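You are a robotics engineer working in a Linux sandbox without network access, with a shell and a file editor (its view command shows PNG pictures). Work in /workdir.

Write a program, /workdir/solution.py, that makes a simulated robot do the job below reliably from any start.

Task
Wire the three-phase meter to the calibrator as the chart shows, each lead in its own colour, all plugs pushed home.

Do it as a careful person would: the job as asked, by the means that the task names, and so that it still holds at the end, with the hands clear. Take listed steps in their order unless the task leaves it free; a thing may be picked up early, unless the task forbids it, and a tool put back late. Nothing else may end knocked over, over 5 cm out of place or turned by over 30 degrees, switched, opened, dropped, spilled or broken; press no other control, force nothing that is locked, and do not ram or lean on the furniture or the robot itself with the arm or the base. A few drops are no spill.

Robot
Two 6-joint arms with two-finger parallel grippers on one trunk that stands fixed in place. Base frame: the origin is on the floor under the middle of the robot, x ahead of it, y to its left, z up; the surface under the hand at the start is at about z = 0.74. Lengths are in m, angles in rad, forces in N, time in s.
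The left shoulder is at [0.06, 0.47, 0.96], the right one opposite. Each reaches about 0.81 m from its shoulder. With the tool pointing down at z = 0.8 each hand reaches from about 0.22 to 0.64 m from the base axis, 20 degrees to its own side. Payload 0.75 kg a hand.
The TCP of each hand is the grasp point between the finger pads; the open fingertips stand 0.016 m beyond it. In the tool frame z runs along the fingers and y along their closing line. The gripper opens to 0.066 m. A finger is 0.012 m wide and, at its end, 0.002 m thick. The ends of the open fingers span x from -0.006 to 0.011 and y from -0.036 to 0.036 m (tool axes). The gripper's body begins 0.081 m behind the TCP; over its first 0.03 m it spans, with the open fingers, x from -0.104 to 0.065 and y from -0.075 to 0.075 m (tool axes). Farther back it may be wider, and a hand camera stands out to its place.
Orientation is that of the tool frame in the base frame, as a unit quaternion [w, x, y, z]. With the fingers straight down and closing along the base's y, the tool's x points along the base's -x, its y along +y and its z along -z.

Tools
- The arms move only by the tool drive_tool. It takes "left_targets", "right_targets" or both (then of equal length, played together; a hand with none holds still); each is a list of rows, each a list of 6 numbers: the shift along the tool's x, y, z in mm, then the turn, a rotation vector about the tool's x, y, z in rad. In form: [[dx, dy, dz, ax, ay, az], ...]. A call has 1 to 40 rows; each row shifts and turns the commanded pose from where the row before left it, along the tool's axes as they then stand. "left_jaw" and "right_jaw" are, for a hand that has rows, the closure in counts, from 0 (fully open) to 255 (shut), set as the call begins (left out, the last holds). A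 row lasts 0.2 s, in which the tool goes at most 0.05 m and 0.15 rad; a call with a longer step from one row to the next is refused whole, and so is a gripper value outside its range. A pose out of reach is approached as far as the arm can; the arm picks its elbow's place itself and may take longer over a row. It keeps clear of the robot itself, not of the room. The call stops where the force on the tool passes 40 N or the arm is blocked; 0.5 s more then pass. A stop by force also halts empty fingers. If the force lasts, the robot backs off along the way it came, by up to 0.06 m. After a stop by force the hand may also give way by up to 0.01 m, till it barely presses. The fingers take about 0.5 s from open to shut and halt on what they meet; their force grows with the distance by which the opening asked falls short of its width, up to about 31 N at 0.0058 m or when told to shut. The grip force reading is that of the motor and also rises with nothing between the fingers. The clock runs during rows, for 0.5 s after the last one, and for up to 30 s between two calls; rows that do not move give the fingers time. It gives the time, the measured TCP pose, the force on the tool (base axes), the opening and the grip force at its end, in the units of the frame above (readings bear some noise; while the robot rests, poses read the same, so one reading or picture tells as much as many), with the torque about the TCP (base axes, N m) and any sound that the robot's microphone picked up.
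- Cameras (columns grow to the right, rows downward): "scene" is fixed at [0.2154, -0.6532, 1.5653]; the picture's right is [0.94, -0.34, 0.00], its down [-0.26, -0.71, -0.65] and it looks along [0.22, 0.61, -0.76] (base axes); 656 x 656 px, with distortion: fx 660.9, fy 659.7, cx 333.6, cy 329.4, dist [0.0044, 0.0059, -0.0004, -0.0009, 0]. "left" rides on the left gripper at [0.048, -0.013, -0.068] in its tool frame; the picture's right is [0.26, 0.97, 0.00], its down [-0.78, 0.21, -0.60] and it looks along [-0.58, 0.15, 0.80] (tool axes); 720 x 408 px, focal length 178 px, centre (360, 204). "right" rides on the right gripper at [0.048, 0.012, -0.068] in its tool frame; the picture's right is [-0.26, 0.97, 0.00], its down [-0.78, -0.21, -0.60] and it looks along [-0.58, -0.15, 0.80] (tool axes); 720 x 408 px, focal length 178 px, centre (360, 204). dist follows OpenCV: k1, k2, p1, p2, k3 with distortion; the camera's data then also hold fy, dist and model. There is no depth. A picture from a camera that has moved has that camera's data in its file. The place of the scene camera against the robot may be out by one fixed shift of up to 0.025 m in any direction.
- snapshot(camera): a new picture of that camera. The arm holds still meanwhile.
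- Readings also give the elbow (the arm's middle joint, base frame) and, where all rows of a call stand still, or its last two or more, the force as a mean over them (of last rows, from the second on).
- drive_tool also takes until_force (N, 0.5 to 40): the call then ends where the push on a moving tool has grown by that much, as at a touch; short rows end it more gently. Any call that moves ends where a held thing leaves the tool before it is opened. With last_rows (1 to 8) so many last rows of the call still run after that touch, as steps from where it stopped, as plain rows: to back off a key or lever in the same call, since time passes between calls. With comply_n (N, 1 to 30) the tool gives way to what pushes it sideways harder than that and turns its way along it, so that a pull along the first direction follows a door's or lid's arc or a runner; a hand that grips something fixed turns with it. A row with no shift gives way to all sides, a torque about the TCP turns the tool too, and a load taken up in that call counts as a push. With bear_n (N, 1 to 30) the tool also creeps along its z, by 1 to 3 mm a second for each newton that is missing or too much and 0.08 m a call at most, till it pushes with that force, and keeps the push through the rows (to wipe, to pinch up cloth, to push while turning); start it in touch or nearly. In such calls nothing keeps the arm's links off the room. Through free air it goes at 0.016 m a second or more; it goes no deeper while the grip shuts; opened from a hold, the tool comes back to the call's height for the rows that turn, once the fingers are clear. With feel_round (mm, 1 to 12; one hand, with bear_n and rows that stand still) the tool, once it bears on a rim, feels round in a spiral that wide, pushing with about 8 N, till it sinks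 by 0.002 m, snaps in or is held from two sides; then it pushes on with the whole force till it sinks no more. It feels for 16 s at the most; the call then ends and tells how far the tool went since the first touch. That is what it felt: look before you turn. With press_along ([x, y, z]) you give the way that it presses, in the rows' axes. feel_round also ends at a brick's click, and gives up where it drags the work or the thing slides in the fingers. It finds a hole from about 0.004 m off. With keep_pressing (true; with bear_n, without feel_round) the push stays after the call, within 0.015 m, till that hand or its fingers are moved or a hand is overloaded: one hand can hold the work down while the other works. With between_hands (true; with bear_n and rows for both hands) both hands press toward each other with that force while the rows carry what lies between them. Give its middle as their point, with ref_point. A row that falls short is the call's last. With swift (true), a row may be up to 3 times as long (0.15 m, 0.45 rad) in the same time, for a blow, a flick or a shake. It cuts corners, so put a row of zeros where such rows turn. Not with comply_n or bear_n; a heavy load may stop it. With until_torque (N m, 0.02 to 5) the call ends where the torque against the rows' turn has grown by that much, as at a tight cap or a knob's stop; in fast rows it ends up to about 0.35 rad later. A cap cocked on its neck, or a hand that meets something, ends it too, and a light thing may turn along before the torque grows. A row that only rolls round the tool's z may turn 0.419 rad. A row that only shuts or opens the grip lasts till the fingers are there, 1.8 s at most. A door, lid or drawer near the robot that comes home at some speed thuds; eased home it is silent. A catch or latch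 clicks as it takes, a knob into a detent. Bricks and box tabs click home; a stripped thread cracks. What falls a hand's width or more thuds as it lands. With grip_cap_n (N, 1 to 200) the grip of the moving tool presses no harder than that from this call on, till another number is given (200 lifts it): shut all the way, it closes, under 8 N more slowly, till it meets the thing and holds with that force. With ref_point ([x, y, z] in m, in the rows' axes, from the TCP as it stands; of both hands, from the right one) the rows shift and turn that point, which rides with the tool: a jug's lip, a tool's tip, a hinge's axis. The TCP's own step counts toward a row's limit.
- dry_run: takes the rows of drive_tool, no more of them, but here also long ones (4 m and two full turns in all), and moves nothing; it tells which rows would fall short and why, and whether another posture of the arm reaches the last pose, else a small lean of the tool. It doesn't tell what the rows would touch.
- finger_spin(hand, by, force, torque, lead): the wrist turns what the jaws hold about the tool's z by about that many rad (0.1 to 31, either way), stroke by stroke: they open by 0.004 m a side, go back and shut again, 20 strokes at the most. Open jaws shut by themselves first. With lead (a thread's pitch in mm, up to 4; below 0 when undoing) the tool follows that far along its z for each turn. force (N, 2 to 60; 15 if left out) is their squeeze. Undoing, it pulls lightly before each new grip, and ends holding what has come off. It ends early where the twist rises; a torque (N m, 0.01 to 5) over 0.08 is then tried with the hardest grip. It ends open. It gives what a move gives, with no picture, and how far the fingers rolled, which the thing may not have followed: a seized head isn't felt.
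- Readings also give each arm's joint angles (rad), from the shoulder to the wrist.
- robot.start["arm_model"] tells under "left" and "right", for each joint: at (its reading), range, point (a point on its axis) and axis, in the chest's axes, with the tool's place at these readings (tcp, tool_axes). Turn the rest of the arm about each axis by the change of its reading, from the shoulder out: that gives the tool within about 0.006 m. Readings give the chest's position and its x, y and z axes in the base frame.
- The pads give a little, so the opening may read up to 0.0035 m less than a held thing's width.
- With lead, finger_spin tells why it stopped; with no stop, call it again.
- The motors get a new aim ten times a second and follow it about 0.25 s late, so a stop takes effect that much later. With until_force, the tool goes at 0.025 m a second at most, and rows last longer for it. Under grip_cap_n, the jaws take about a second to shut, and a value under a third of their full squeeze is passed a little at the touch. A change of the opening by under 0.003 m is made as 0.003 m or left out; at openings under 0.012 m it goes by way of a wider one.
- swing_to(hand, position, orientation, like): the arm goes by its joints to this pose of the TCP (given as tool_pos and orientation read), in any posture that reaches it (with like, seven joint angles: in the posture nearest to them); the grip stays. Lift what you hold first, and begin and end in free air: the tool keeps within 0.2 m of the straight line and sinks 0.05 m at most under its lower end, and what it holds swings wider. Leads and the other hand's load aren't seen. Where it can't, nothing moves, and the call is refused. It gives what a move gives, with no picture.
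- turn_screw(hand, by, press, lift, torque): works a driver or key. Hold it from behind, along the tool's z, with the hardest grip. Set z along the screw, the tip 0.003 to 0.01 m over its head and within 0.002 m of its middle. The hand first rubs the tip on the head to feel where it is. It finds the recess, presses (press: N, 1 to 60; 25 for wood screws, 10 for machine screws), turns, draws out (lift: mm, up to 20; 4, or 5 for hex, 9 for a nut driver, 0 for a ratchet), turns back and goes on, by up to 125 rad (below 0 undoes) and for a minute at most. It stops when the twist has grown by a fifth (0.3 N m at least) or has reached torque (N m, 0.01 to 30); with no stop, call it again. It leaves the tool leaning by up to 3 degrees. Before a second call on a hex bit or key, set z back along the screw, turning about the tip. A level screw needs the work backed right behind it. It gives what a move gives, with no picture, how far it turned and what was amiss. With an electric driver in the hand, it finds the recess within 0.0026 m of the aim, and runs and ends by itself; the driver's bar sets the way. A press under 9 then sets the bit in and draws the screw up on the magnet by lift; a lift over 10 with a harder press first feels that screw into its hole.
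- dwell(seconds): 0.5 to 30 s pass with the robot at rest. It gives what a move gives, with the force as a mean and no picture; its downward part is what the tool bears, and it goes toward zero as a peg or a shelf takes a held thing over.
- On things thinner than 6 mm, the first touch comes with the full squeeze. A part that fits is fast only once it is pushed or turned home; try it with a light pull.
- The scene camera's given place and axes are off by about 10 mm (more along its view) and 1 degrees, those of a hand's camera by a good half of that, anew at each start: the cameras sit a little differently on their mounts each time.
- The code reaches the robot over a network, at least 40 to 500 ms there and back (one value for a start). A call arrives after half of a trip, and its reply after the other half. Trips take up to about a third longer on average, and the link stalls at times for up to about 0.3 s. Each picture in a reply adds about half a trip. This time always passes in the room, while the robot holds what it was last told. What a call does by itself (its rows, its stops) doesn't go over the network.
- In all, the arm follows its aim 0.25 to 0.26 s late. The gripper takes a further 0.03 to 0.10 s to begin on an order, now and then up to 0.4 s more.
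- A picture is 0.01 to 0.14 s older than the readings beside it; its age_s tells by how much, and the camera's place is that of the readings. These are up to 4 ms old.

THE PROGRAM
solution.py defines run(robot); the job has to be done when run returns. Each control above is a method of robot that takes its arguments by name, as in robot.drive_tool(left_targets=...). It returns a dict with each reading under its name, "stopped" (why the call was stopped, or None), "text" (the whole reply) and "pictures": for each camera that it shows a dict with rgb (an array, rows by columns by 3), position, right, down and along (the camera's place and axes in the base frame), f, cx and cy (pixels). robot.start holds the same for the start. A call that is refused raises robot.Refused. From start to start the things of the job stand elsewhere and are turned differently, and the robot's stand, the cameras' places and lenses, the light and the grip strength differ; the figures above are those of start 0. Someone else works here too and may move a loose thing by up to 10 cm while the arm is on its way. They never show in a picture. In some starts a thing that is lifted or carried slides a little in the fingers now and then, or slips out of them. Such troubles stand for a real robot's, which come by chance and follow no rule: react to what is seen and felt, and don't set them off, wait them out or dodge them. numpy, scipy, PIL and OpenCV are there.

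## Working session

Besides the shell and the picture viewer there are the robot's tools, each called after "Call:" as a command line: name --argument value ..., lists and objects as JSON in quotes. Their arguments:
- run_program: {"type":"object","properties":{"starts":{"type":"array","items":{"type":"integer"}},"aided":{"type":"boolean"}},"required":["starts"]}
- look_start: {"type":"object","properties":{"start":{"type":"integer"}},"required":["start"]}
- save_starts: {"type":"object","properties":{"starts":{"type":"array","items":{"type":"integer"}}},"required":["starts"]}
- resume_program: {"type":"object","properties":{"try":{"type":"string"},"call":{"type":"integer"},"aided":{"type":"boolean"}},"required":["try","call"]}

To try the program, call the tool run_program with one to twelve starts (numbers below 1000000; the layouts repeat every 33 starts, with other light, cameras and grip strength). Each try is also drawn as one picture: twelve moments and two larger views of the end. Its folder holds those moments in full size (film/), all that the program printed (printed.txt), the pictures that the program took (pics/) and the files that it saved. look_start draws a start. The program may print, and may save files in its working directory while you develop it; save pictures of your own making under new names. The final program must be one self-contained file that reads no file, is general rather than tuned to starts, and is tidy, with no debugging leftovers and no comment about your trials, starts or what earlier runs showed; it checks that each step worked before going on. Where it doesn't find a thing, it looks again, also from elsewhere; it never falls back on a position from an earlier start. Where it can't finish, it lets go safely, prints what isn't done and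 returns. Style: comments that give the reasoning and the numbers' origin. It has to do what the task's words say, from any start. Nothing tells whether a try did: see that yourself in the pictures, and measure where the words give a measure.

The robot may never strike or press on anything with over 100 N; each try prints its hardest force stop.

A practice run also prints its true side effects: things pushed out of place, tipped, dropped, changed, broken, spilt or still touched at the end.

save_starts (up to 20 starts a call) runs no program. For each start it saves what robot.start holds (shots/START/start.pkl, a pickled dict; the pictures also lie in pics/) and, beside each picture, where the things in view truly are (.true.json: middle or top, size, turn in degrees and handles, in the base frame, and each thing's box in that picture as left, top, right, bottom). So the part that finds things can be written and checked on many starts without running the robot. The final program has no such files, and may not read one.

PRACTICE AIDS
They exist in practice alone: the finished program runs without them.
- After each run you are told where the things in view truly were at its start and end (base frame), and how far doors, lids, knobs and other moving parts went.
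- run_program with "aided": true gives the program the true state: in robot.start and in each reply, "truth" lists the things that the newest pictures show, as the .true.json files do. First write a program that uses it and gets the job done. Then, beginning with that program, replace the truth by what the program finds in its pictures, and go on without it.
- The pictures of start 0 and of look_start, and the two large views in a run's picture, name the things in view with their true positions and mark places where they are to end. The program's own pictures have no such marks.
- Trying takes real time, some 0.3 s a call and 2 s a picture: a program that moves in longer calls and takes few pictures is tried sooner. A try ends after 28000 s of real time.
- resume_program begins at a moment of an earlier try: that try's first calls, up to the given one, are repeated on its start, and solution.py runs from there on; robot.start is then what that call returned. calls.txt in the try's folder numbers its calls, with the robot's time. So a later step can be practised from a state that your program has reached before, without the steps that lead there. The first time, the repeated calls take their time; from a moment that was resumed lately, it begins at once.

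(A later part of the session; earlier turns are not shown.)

Call:
run_program --starts '[0,1,3,5]' --aided true

```text
start 0: the program ran to its end; ended at 330 s after 189 calls; force stops 0; side effects: none; picture: runs/015_start0/film.png
truly, at the start (base frame, m): red lead middle [0.433, 0.241, 0.751]; red plug middle [0.559, 0.255, 0.754], turned -90.0 degrees; red plug middle [0.559, 0.227, 0.754], turned -90.0 degrees; yellow lead middle [0.434, -0.325, 0.751]; yellow plug middle [0.56, -0.311, 0.754], turned -90.0 degrees; yellow plug middle [0.56, -0.339, 0.754], turned -90.0 degrees; blue lead middle [0.433, 0.297, 0.751]; blue plug middle [0.559, 0.311, 0.754], turned -90.0 degrees; blue plug middle [0.559, 0.283, 0.754], turned -90.0 degrees; black lead middle [0.434, -0.437, 0.751]; black plug middle [0.56, -0.423, 0.754], turned -90.0 degrees; black plug middle [0.56, -0.451, 0.754], turned -90.0 degrees; green lead middle [0.433, 0.185, 0.751]; green plug middle [0.559, 0.199, 0.754], turned -90.0 degrees; green plug middle [0.559, 0.171, 0.754], turned -90.0 degrees; white lead middle [0.434, -0.381, 0.751]
truly, at the end (base frame, m): red lead middle [0.4, -0.008, 0.768]; red plug middle [0.507, 0.115, 0.783], turned -89.0 degrees; red plug middle [0.508, -0.126, 0.783], turned -91.0 degrees; yellow lead middle [0.434, -0.325, 0.751]; yellow plug middle [0.56, -0.311, 0.754], turned -90.0 degrees; yellow plug middle [0.56, -0.339, 0.754], turned -90.0 degrees; blue lead middle [0.433, 0.297, 0.751]; blue plug middle [0.559, 0.311, 0.754], turned -90.0 degrees; blue plug middle [0.56, 0.283, 0.754], turned -90.0 degrees; black lead middle [0.434, -0.437, 0.751]; black plug middle [0.56, -0.423, 0.754], turned -90.0 degrees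; black plug middle [0.56, -0.451, 0.754], turned -90.0 degrees; green lead middle [0.344, -0.002, 0.754]; green plug middle [0.507, -0.013, 0.783], turned -91.0 degrees; green plug middle [0.392, -0.033, 0.755], turned -76.0 degrees; white lead middle [0.434, -0.381, 0.751]
the left arm was stopped: stopped in row 5 (left hand): the arm was blocked; the commanded pose is now the measured one

start 1: the program ran to its end; ended at 184 s after 91 calls; force stops 0; side effects: none; picture: runs/015_start1/film.png
truly, at the start (base frame, m): red lead middle [0.434, 0.291, 0.751]; red plug middle [0.559, 0.305, 0.754], turned -90.0 degrees; red plug middle [0.559, 0.277, 0.754], turned -90.0 degrees; yellow lead middle [0.434, -0.275, 0.751]; yellow plug middle [0.559, -0.261, 0.754], turned -90.0 degrees; yellow plug middle [0.559, -0.289, 0.754], turned -90.0 degrees; blue lead middle [0.434, 0.347, 0.751]; blue plug middle [0.559, 0.361, 0.754], turned -90.0 degrees; blue plug middle [0.559, 0.333, 0.754], turned -90.0 degrees; black lead middle [0.434, -0.387, 0.751]; black plug middle [0.559, -0.373, 0.754], turned -90.0 degrees; black plug middle [0.559, -0.401, 0.754], turned -90.0 degrees; green lead middle [0.434, 0.235, 0.751]; green plug middle [0.559, 0.249, 0.754], turned -90.0 degrees; green plug middle [0.559, 0.221, 0.754], turned -90.0 degrees; white lead middle [0.434, -0.331, 0.751]
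truly, at the end (base frame, m): red lead middle [0.434, 0.291, 0.751]; red plug middle [0.56, 0.305, 0.754], turned -90.0 degrees; red plug middle [0.56, 0.277, 0.754], turned -90.0 degrees; yellow lead middle [0.434, -0.275, 0.751]; yellow plug middle [0.56, -0.261, 0.754], turned -90.0 degrees; yellow plug middle [0.56, -0.289, 0.754], turned -90.0 degrees; blue lead middle [0.434, 0.347, 0.751]; blue plug middle [0.56, 0.361, 0.754], turned -90.0 degrees; blue plug middle [0.56, 0.333, 0.754], turned -90.0 degrees; black lead middle [0.434, -0.387, 0.751]; black plug middle [0.56, -0.373, 0.754], turned -90.0 degrees; black plug middle [0.56, -0.401, 0.754], turned -90.0 degrees; green lead middle [0.387, 0.154, 0.751]; green plug middle [0.555, 0.248, 0.754], turned -63.0 degrees; green plug middle [0.382, -0.007, 0.754], turned -148.0 degrees; white lead middle [0.434, -0.331, 0.751]
no hand can take the green plug where it lies
no hand can take the red plug where it lies

start 3: the program ran to its end; ended at 353 s after 188 calls; force stops 0; side effects: none; picture: runs/015_start3/film.png
truly, at the start (base frame, m): red lead middle [0.434, 0.191, 0.751]; red plug middle [0.559, 0.205, 0.754], turned -90.0 degrees; red plug middle [0.559, 0.177, 0.754], turned -90.0 degrees; yellow lead middle [0.434, -0.375, 0.751]; yellow plug middle [0.559, -0.361, 0.754], turned -90.0 degrees; yellow plug middle [0.559, -0.389, 0.754], turned -90.0 degrees; blue lead middle [0.434, 0.247, 0.751]; blue plug middle [0.559, 0.261, 0.754], turned -90.0 degrees; blue plug middle [0.559, 0.233, 0.754], turned -90.0 degrees; black lead middle [0.434, -0.487, 0.751]; black plug middle [0.559, -0.473, 0.754], turned -90.0 degrees; black plug middle [0.559,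 -0.501, 0.754], turned -90.0 degrees; green lead middle [0.434, 0.135, 0.751]; green plug middle [0.559, 0.149, 0.754], turned -90.0 degrees; green plug middle [0.559, 0.121, 0.754], turned -90.0 degrees; white lead middle [0.434, -0.431, 0.751]
truly, at the end (base frame, m): red lead middle [0.406, -0.058, 0.771]; red plug middle [0.513, 0.065, 0.784], turned -90.0 degrees; red plug middle [0.513, -0.177, 0.784], turned -91.0 degrees; yellow lead middle [0.434, -0.375, 0.751]; yellow plug middle [0.56, -0.361, 0.754], turned -90.0 degrees; yellow plug middle [0.56, -0.389, 0.754], turned -90.0 degrees; blue lead middle [0.434, 0.247, 0.751]; blue plug middle [0.56, 0.261, 0.754], turned -90.0 degrees; blue plug middle [0.56, 0.233, 0.754], turned -90.0 degrees; black lead middle [0.434, -0.487, 0.751]; black plug middle [0.56, -0.473, 0.754], turned -90.0 degrees; black plug middle [0.56, -0.501, 0.754], turned -90.0 degrees; green lead middle [0.347, -0.066, 0.754]; green plug middle [0.507, -0.063, 0.784], turned -90.0 degrees; green plug middle [0.379, -0.028, 0.755], turned -31.0 degrees; white lead middle [0.434, -0.431, 0.751]
the left arm was stopped: stopped in row 5 (left hand): the arm was blocked; the commanded pose is now the measured one

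start 5: the program ran to its end; ended at 320 s after 170 calls; force stops 0; side effects: none; picture: runs/015_start5/film.png
truly, at the start (base frame, m): red lead middle [0.433, 0.341, 0.751]; red plug middle [0.559, 0.355, 0.754], turned -90.0 degrees; red plug middle [0.559, 0.327, 0.754], turned -90.0 degrees; yellow lead middle [0.434, -0.225, 0.751]; yellow plug middle [0.56, -0.211, 0.754], turned -90.0 degrees; yellow plug middle [0.56, -0.239, 0.754], turned -90.0 degrees; blue lead middle [0.433, 0.397, 0.751]; blue plug middle [0.559, 0.411, 0.754], turned -90.0 degrees; blue plug middle [0.559, 0.383, 0.754], turned -90.0 degrees; black lead middle [0.434, -0.337, 0.751]; black plug middle [0.56, -0.323, 0.754], turned -90.0 degrees; black plug middle [0.56, -0.351, 0.754], turned -90.0 degrees; green lead middle [0.433, 0.285, 0.751]; green plug middle [0.559, 0.299, 0.754], turned -90.0 degrees; green plug middle [0.559, 0.271, 0.754], turned -90.0 degrees; white lead middle [0.434, -0.281, 0.751]
truly, at the end (base frame, m): red lead middle [0.415, 0.103, 0.759]; red plug middle [0.496, 0.287, 0.754], turned -33.0 degrees; red plug middle [0.507, -0.026, 0.783], turned -92.0 degrees; yellow lead middle [0.434, -0.225, 0.751]; yellow plug middle [0.56, -0.211, 0.754], turned -90.0 degrees; yellow plug middle [0.56, -0.239, 0.754], turned -90.0 degrees; blue lead middle [0.433, 0.397, 0.751]; blue plug middle [0.559, 0.411, 0.754], turned -90.0 degrees; blue plug middle [0.559, 0.383, 0.754], turned -90.0 degrees; black lead middle [0.434, -0.337, 0.751]; black plug middle [0.56, -0.323, 0.754], turned -90.0 degrees; black plug middle [0.56, -0.351, 0.754], turned -90.0 degrees; green lead middle [0.401, -0.037, 0.766]; green plug middle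 [0.507, 0.086, 0.784], turned -89.0 degrees; green plug middle [0.508, -0.155, 0.784], turned -90.0 degrees; white lead middle [0.434, -0.281, 0.751]
the left arm was stopped: stopped in row 5 (left hand): the arm was blocked; the commanded pose is now the measured one
```

```bash
cd /workdir && ls && wc -l src/* && ls runs/015_start0 | head -50
```

```text
__pycache__
build.sh
data.py
dev.py
lib0.py
mont.py
pics
runs
shots
solution.py
src
start0
tmp
vis0.py
zoom.py
  108 src/10_geom.py
  159 src/20_shot.py
  175 src/30_arm.py
  183 src/40_rings.py
   59 src/50_chart.py
  141 src/60_plugs.py
   82 src/70_plan.py
  376 src/80_job.py
 1283 total
calls.txt
clutter_112.npy
clutter_68.npy
film
film.png
note.txt
pics
printed.txt
shot_0003.pkl
shot_0005.pkl
shot_0007.pkl
shot_0009.pkl
shot_0011.pkl
shot_0013.pkl
shot_0015.pkl
shot_0017.pkl
shot_0019.pkl
shot_0021.pkl
shot_0023.pkl
shot_0025.pkl
shot_0028.pkl
shot_0030.pkl
shot_0032.pkl
shot_0034.pkl
shot_0036.pkl
shot_0038.pkl
shot_0040.pkl
shot_0042.pkl
shot_0044.pkl
shot_0046.pkl
shot_0048.pkl
shot_0050.pkl
shot_0052.pkl
shot_0054.pkl
shot_0056.pkl
shot_0058.pkl
shot_0061.pkl
shot_0063.pkl
shot_0066.pkl
shot_0068.pkl
shot_0071.pkl
shot_0079.pkl
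shot_0085.pkl
shot_0087.pkl
shot_0090.pkl
shot_0098.pkl
shot_0110.pkl
shot_0112.pkl
shot_0115.pkl
shot_0123.pkl
```

```bash
cd /workdir && cat src/10_geom* src/20_shot* src/30_arm*
```

```text
import itertools

import cv2
import numpy as np
from scipy.optimize import least_squares, linear_sum_assignment
from scipy.spatial import ConvexHull
from scipy.spatial.transform import Rotation

MM = 0.001
HANDS = ("left", "right")
SIDE = {"left": 1, "right": -1}
UP = np.array([0.0, 0.0, 1.0])
OPEN = 66 * MM


class Trouble(Exception):
    """A step that didn't work out."""


# ------------------------------------------------------------------ geometry

def turn(vector):
    return Rotation.from_rotvec(vector).as_matrix()


def turn_of(matrix):
    return Rotation.from_matrix(matrix).as_rotvec()


def frame(position=(0, 0, 0), axes=np.eye(3)):
    T = np.eye(4)
    T[:3, :3], T[:3, 3] = axes, position
    return T


def inverse(T):
    return frame(-T[:3, :3].T @ T[:3, 3], T[:3, :3].T)


def nudge(T, d):
    """T shifted by d[:3] and turned by d[3:], both in its own axes."""
    return T @ frame(d[:3], turn(d[3:]))


def apply(T, points):
    return np.asarray(points) @ T[:3, :3].T + T[:3, 3]


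def box(*spans):
    """The corners of a box, or the points of a grid, from their x, y and z in mm."""
    return MM * np.array(list(itertools.product(*spans)), float)


def apart(A, B):
    return np.linalg.norm(A[:3, 3] - B[:3, 3])


def heading(T):
    return np.arctan2(T[1, 0], T[0, 0])


def wrap(angle):
    return (angle + np.pi) % (2 * np.pi) - np.pi


def solve(misfit, spread, x=None, rounds=10, doubt=3.0):
    """Least squares for unknowns that are expected within about spread of zero.

    misfit is in units of its noise; beyond doubt a measurement loses its say (Cauchy weights)."""
    spread = np.asarray(spread, float)
    x = np.zeros(len(spread)) if x is None else np.array(x, float)
    for _ in range(rounds):
        r = misfit(x)
        J = np.array([(misfit(x + 1e-3 * d) - r) / 1e-3 for d in np.diag(spread)])
        weighted = J / (1 + (r / doubt) ** 2)
        step = -np.linalg.solve(weighted @ J.T + np.eye(len(x)), weighted @ r + x / spread)
        x += step * spread
        if np.abs(step).max() < 0.01:
            break
    return x


# ---------------------------------------------------------------- the fingers
# Tool axes, y counted from the finger's face; fitted to the fingers' outlines in the hand cameras.

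WEDGE = MM * np.array([[-1.8, 0.13, 15.6], [8.55, 0.13, 16.1], [-2, 1.5, 15.6], [6.9, 1.5, 16.1],
                       [-16.75, 4.2, -27], [20.5, 4.2, -27], [-13, 20.9, -27], [16.55, 20.9, -27]])
KNUCKLE = np.vstack([WEDGE[4:], MM * np.array(
    [[x, y, z] for x, z in ((24, -42), (29, -48), (29.5, -54), (25, -59), (21, -62), (-28, -62))
     for y in (3, 22.5)])])
CARRIAGE = box((-29, 21), (0, 24), (-58, -90))


def finger_solids(gap, parts=(WEDGE, KNUCKLE, CARRIAGE)):
    return [(part + [0, gap / 2, 0]) * [1, side, 1] for side in (1, -1) for part in parts]


def crosses(planes, origin, points):
    """Whether the line of sight from origin to each point passes through a convex solid."""
    along = (points - origin) @ planes[:, :3].T
    along = np.where(np.abs(along) < 1e-12, 1e-12, along)
    t = -(planes[:, :3] @ origin + planes[:, 3]) / along
    enter = np.maximum(np.where(along < 0, t, 0).max(-1), 0)
    return enter < np.minimum(np.where(along > 0, t, 1).min(-1), 1)


def faces(solid):
    return np.unique(ConvexHull(solid).equations.round(7), axis=0)


# ------------------------------------------------------------------- pictures

def sample(image, uv):
    """Bilinear samples of an image at any array of pixel positions."""
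    flat = np.clip(np.nan_to_num(uv.reshape(-1, 2)), -5000, 5000).astype(np.float32)
    padded = np.vstack([flat, np.zeros((512 - len(flat) % 512, 2), np.float32)])
    out = cv2.remap(image, padded.reshape(-1, 512, 2), None, cv2.INTER_LINEAR,
                    borderMode=cv2.BORDER_REPLICATE)
    return out.reshape((-1,) + image.shape[2:])[:len(flat)].reshape(uv.shape[:-1] + image.shape[2:])


def find_edges(image, uv, normal, reach):
    """Along each normal, how many pixels off the image rises most steeply, and by how much."""
    s = np.arange(-reach - 1.5, reach + 1.51, 0.5)
    line = uv[:, None] + s[None, :, None] * normal[:, None]
    across = (normal[:, ::-1] * [1, -1])[:, None]
    profile = sum(sample(image, line + k * across) for k in (-1, 0, 1)) / 3
    rise, s = profile[:, 4:] - profile[:, :-4], s[2:-2]
    k = np.clip(np.argmax(rise * np.exp(-0.5 * (s / (1.2 * reach)) ** 2), 1), 1, len(s) - 2)
    a, b, c = (rise[np.arange(len(k)), k + d] for d in (-1, 0, 1))
    return s[k] + 0.5 * np.clip(0.5 * (a - c) / np.minimum(a - 2 * b + c, -1e-6), -1, 1), b


def roundness(image, valid, patterns):
    """For each pattern of concentric circles (radius, weight), how well the edges round each
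    pixel follow it, up to 1. Edge directions go in as doubled angles, so that dark on light
    and light on dark count alike."""
    image = cv2.GaussianBlur(image, (0, 0), 0.7)
    gx, gy = (cv2.Sobel(image, cv2.CV_32F, *d) / 8 for d in ((1, 0), (0, 1)))
    weight = valid / ((gx * gx + gy * gy).sum(2) + 15)
    cos2, sin2 = (gx * gx - gy * gy).sum(2) * weight, 2 * (gx * gy).sum(2) * weight
    dy, dx = np.mgrid[-16:17, -16:17]
    r, phi = np.hypot(dx, dy), np.arctan2(dy, dx)
    scores = []
    for pattern in patterns:
        circles = [np.exp(-0.5 * ((r - radius) / 0.8) ** 2) * (r > 0) for radius, _ in pattern]
        kernel = sum(share * circle / circle.sum() for circle, (_, share) in zip(circles, pattern))
        scores.append(cv2.filter2D(cos2, -1, kernel * np.cos(2 * phi))
                      + cv2.filter2D(sin2, -1, kernel * np.sin(2 * phi)))
    return np.array(scores)


def peak(score):
    """Row and column of the highest score, to a fraction of a cell."""
    i, j = np.unravel_index(np.argmax(score), score.shape)
    if not (0 < i < score.shape[0] - 1 and 0 < j < score.shape[1] - 1):
        return None
    return np.array([k + 0.5 * (a - c) / min(a - 2 * b + c, -1e-9)
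                     for k, (a, b, c) in ((i, score[i - 1:i + 2, j]), (j, score[i, j - 1:j + 2]))])


class Shot:
    """A hand camera's picture, with the joint angles and the finger gap that it was taken at."""

    def __init__(self, picture, arm, joints):
        self.rgb = picture["rgb"].astype(np.float32)
        self.f = picture["f"]
        self.middle = np.array([picture["cx"], picture["cy"]]) - 0.5
        self.arm, self.joints, self.gap = arm, joints, arm.gap
        self.fingers = [faces(solid) for solid in finger_solids(self.gap)]
        self.locate()

    def locate(self):
        self.hand, self.mount = self.arm.pose(self.joints), self.arm.mount()

    @property
    def camera(self):
        return self.hand @ self.mount

    def pixels(self, points, camera=None):
        q = apply(inverse(self.camera if camera is None else camera), points)
        return self.middle + self.f * q[..., :2] / np.maximum(q[..., 2:], 1e-4)

    def rays(self, uv):
        d = (np.asarray(uv) - self.middle) / self.f
        return np.concatenate([d, np.ones(d.shape[:-1] + (1,))], -1) @ self.camera[:3, :3].T

    def inside(self, uv):
        return ((uv > 3) & (uv < np.array(self.rgb.shape[1::-1]) - 4)).all(-1)

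    def visible(self, points, margin=0.0):
        """Points in the picture that no finger, grown by margin, hides."""
        local = apply(inverse(self.hand), points)
        seen = self.inside(self.pixels(points))
        for planes in self.fingers:
            seen &= ~crosses(planes - [0, 0, 0, margin], self.mount[:3, 3], local)
        return seen

    def outline(self, solids, spacing):
        """Points on the outline of a union of convex solids, their outward normals in the
        picture, and the solid and the two corners that each comes from."""
        hulls = []
        for solid in solids:
            uv = self.pixels(solid)
            order = cv2.convexHull(uv.astype(np.float32), returnPoints=False)[:, 0]
            edge = uv[np.roll(order, -1)] - uv[order]
            length = np.maximum(np.linalg.norm(edge, axis=1), 1e-9)
            normal = edge[:, ::-1] * [1, -1] / length[:, None]
            normal *= np.sign(((uv[order] - uv.mean(0)) * normal).sum(1))[:, None]
            hulls.append((order, uv[order], length, normal))
        found = []
        for k, (solid, (order, _, length, normal)) in enumerate(zip(solids, hulls)):
            run = np.r_[0, np.cumsum(length)]
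            at = np.arange(spacing / 2, run[-1], spacing)
            e = np.searchsorted(run, at) - 1
            t = ((at - run[e]) / length[e])[:, None]
            i, j = order[e], np.roll(order, -1)[e]
            points = solid[i] * (1 - t) + solid[j] * t
            beside = self.pixels(points) + normal[e]
            free = np.ones(len(at), bool)
            for other, (_, corners, _, normals) in enumerate(hulls):
                if other != k:
                    free &= (beside @ normals.T - (corners * normals).sum(1)).max(1) > 0
            found.append(np.c_[points, normal[e], np.full(len(at), k), i, j][free])
        found = np.vstack(found)
        return found[:, :3], found[:, 3:5], found[:, 5:].astype(int)


def find_fingers(arm, shots):
    """Sets the camera's place on the hand from the outline of the dark fingertips, and returns
    the misfit of that outline, in pixels, as a function of the camera's pose on the hand."""
    images = [np.log(shot.rgb.mean(2) + 30) for shot in shots]

    def tips(shot):
        shot.locate()
        solids = [apply(shot.hand, s) for s in finger_solids(shot.gap, [WEDGE])]
        points, normal, source = shot.outline(solids, 4)
        keep = (source[:, 1:].min(1) < 4) & shot.inside(shot.pixels(points))
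        return apply(inverse(shot.hand), points[keep]), normal[keep]

    def misfit(mount):
        return np.concatenate([((shot.pixels(points, mount) - uv) * normal).sum(1)
                               for shot, points, normal, uv in seen])

    # The mount is off by about 6 mm: try shifts of up to three times that.
    shifts = box(*[range(-18, 19, 2)] * 3)
    contrast = np.zeros(len(shifts))
    arm.errors[12:] = 0
    for shot, image in zip(shots, images):
        points, normal = (a[::2] for a in tips(shot))
        uv = shot.pixels(points - shifts[:, None], arm.nominal)
        soft = cv2.GaussianBlur(image, (0, 0), 2)
        contrast += (sample(soft, uv + 3 * normal) - sample(soft, uv - 3 * normal)).mean(1)
    arm.errors[12:15] = arm.nominal[:3, :3].T @ shifts[np.argmax(contrast)]
    for reach in (6, 4, 2, 2):
        seen = []
        for shot, image in zip(shots, images):
            points, normal = tips(shot)
            uv = shot.pixels(points, shot.mount)
            offset, rise = find_edges(image, uv, normal, reach)
            ok = rise > 0.15
            seen.append((shot, points[ok], normal[ok], (uv + offset[:, None] * normal)[ok]))
        arm.errors[12:] = solve(lambda d: misfit(nudge(arm.nominal, d)) / (reach / 2),
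                                arm.SPREAD[12:], arm.errors[12:], doubt=0.5)
    if (np.abs(misfit(arm.mount())) < 0.7).sum() < 60:
        raise Trouble(f"the {arm.name} camera doesn't show the fingertips clearly")
    return misfit


# ------------------------------------------------------------- arm kinematics

MOVING = [0, 1, 3, 4, 5, 6]     # the readings list seven joints; the third is fixed


class Chain:
    """Kinematics of one arm from robot.start["arm_model"]."""

    def __init__(self, model, chest):
        self.at = np.array(model["at"])[MOVING]
        self.limits = np.array(model["range"])[MOVING]
        self.points = apply(chest, np.array(model["point"])[MOVING])
        axes = np.array(model["axis"])[MOVING] @ chest[:3, :3].T
        self.axes = axes / np.linalg.norm(axes, axis=1)[:, None]
        self.skew = np.array([np.cross(np.eye(3), axis) for axis in self.axes])
        self.tool = chest @ frame(model["tcp"], turn(turn_of(np.array(model["tool_axes"]).T)))

    def forward(self, q, jacobian=False):
        a = (q - self.at)[:, None, None]
        turns = np.eye(3) + np.sin(a) * self.skew + (1 - np.cos(a)) * self.skew @ self.skew
        R, t, axes, points = np.eye(3), np.zeros(3), [], []
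        for axis, point, Q in zip(self.axes, self.points, turns):
            axes.append(R @ axis)
            points.append(R @ point + t)
            R, t = R @ Q, t + R @ (point - Q @ point)
        T = frame(t, R) @ self.tool
        if not jacobian:
            return T
        return T, np.vstack([np.cross(axes, T[:3, 3] - points).T, np.transpose(axes)])

    def joints(self, target, q):
        """The joint angles nearest to q that give this pose, and whether they truly do."""
        q = np.array(q, float)
        for _ in range(40):
            T, J = self.forward(q, True)
            error = np.r_[target[:3, 3] - T[:3, 3], turn_of(target[:3, :3] @ T[:3, :3].T)]
            if np.abs(error).max() < 1e-5:
                return q, bool(((q > self.limits[:, 0]) & (q < self.limits[:, 1])).all())
            step = np.linalg.solve(J.T @ J + 1e-5 * np.eye(6), J.T @ error)
            q += step / max(1, np.abs(step).max() / 0.3)
        return q, False


class Arm:
    """One arm with its camera. All poses are true ones, in the room, unless called read."""

    # Expected sizes of what the readings don't tell: the joints' zeros, the place of the arm's
    # foot, the place of the hand on its flange and the pose of the camera on the hand.
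    SPREAD = np.r_[0.02, 0.01, 0.01, [0.04] * 3, [5 * MM] * 3, [MM] * 3, [6 * MM] * 3, [0.009] * 3]
    # How far each joint's aim must lead before friction lets it move (rad, measured, rounded down).
    PLAY = np.array([4.5, 12, 6, 2, 2, 4]) * 1e-3
    STIFFNESS = 170.0       # N m per rad that a joint falls short of its aim (measured)

    def __init__(self, robot, name):
        self.robot, self.name, self.side = robot, name, SIDE[name]
        start = robot.start
        self.chain = Chain(start["arm_model"][name],
                           frame(start["chest position"], np.array(start["chest axes"]).T))
        self.errors = np.zeros(len(self.SPREAD))
        self.sag = np.zeros(6)          # where the joints rest, friction aside, against their aim
        self.lead = np.zeros(6)
        self.take(start)
        self.aim, self.q_aim, self.q_rest = self.read, self.q, self.q
        self.nominal = inverse(self.read) @ camera_frame(start["pictures"][name])

    def take(self, reply):
        w, x, y, z = reply[self.name + "_orientation"]
        self.read = frame(reply[self.name + "_tool_pos"], Rotation.from_quat([x, y, z, w]).as_matrix())
        self.q = self.chain.joints(self.read, np.array(reply[self.name + "_joint angles"])[MOVING])[0]
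        self.gap = reply[self.name + "_grip_width"]
        self.force = np.array(reply.get(self.name + "_mean force", reply[self.name + "_wrist_force"]))

    def pose(self, q=None, errors=None):
        e = self.errors if errors is None else errors
        return frame(e[6:9]) @ self.chain.forward((self.q if q is None else q) + e[:6]) @ frame(e[9:12])

    def mount(self, errors=None):
        return nudge(self.nominal, (self.errors if errors is None else errors)[12:])

    def joints_for(self, pose, near=None):
        e = self.errors
        q, reached = self.chain.joints(frame(-e[6:9]) @ pose @ frame(-e[9:12]),
                                       (self.q if near is None else near) + e[:6])
        return q - e[:6], reached

    def ease(self, pose):
        """How freely the arm can move at a pose: 0.08 at best, 0 when stretched or out of reach."""
        q, reached = self.joints_for(pose, self.q_rest)
        if not reached or q[4] < 0:     # past the straight wrist it would have to flip over
            return 0.0
        J = self.chain.forward(q, True)[1] * np.repeat([1, 0.25], 3)[:, None]
        return np.linalg.svd(J, compute_uv=False)[-1]

    def look(self):
        return self.shot(self.robot.snapshot(camera=self.name)["pictures"][self.name])

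    def shot(self, picture):
        q = self.chain.joints(camera_frame(picture) @ inverse(self.nominal), self.q)[0]
        return Shot(picture, self, q)

    def drive(self, aims, gap=None):
        """Lead the arm's aim through these joint angles, one row each, and set the fingers."""
        jaw = {} if gap is None else {self.name + "_jaw": int(round(255 * (1 - gap / OPEN)))}
        for first in range(0, len(aims), 40):
            poses = [self.aim] + [self.chain.forward(q) for q in aims[first:first + 40]]
            steps = [inverse(a) @ b for a, b in zip(poses, poses[1:])]
            rows = [np.r_[T[:3, 3] / MM, turn_of(T[:3, :3])].tolist() for T in steps]
            reply = self.robot.drive_tool(**{self.name + "_targets": rows}, **jaw)
            self.take(reply)
            self.aim, self.q_aim = poses[-1], aims[first:first + 40][-1]
            if reply["stopped"]:
                self.aim, self.q_aim = self.read, self.q     # a stop drops the rest of the aim
                raise Trouble(f"the {self.name} arm was stopped: {reply['stopped']}")

    def move(self, *poses, gap=None, stride=30 * MM, learn=True):
        """Go in straight lines through these poses, at most stride a row, and end slowly, since
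        a quick stop overshoots. Each joint's aim leads by its play in the way that it turns."""
        path = [self.q]
        for pose in straight([self.pose(), *poses], stride):
            q, reached = self.joints_for(pose, path[-1])
            if not reached or np.abs(q - path[-1]).max() > 0.6:
                raise Trouble(f"the {self.name} arm can't reach {pose[:3, 3].round(3)}")
            path.append(q)
        path = np.array(path)
        aims = []
        for before, q in zip(path, path[1:]):
            self.lead = np.clip(self.lead + (q - before) / 0.004, -1, 1)
            aims.append(q + self.lead * self.PLAY - self.sag)
        self.drive(aims, gap)
        if learn:
            self.sag += 0.45 * (self.q - path[-1])      # under half, as the aim jitters by a millimetre

    def set_fingers(self, gap):
        self.drive([self.q_aim] * 3, gap)

    def press(self, pose, force, rows):
        """Aim for a pose, and past it by as much as it takes to bear on it with this force."""
        q = self.joints_for(pose)[0]
        torque = self.chain.forward(q, True)[1][:3].T @ force
        aim = q + self.lead * self.PLAY - self.sag + torque / self.STIFFNESS
        self.drive(list(np.linspace(self.q_aim, aim, rows + 1)[1:]) + [aim] * 3)

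    def relax(self):
        """Stop bearing on anything, where the hand is."""
        self.lead[:] = 0
        self.press(self.pose(), np.zeros(3), 4)


def camera_frame(picture):
    axes = np.array([picture["right"], picture["down"], picture["along"]]).T
    return frame(picture["position"], turn(turn_of(axes)))


def straight(poses, stride):
    """Poses a row apart along straight lines; a turn of 1 rad counts as 0.25 m. The rows
    shrink toward the end by halves, down to 2.5 mm."""
    steps = [(b[:3, 3] - a[:3, 3], turn_of(b[:3, :3] @ a[:3, :3].T)) for a, b in zip(poses, poses[1:])]
    run = np.cumsum([0] + [max(np.linalg.norm(d), 0.25 * np.linalg.norm(w), 1e-6) for d, w in steps])
    left, row = [0.0], 2.5 * MM
    while left[-1] + row < run[-1]:
        left.append(left[-1] + row)
        row = min(2 * row, stride)
    for s in run[-1] - np.array(left[::-1]):
        k = min(np.searchsorted(run, s), len(steps)) - 1
        t = (s - run[k]) / (run[k + 1] - run[k])
        yield frame(poses[k][:3, 3] + t * steps[k][0], turn(t * steps[k][1]) @ poses[k][:3, :3])


def hand_at(position, tilt=0.0, yaw=0.0, roll=0.0):
    """A hand pose: fingers down, tipped forward by tilt, rolled about the way ahead, then
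    turned about the vertical (degrees)."""
    axes = Rotation.from_euler("ZXY", [yaw, roll, -tilt], degrees=True).as_matrix()
    return frame(position, axes @ np.diag([-1.0, 1.0, -1.0]))
```

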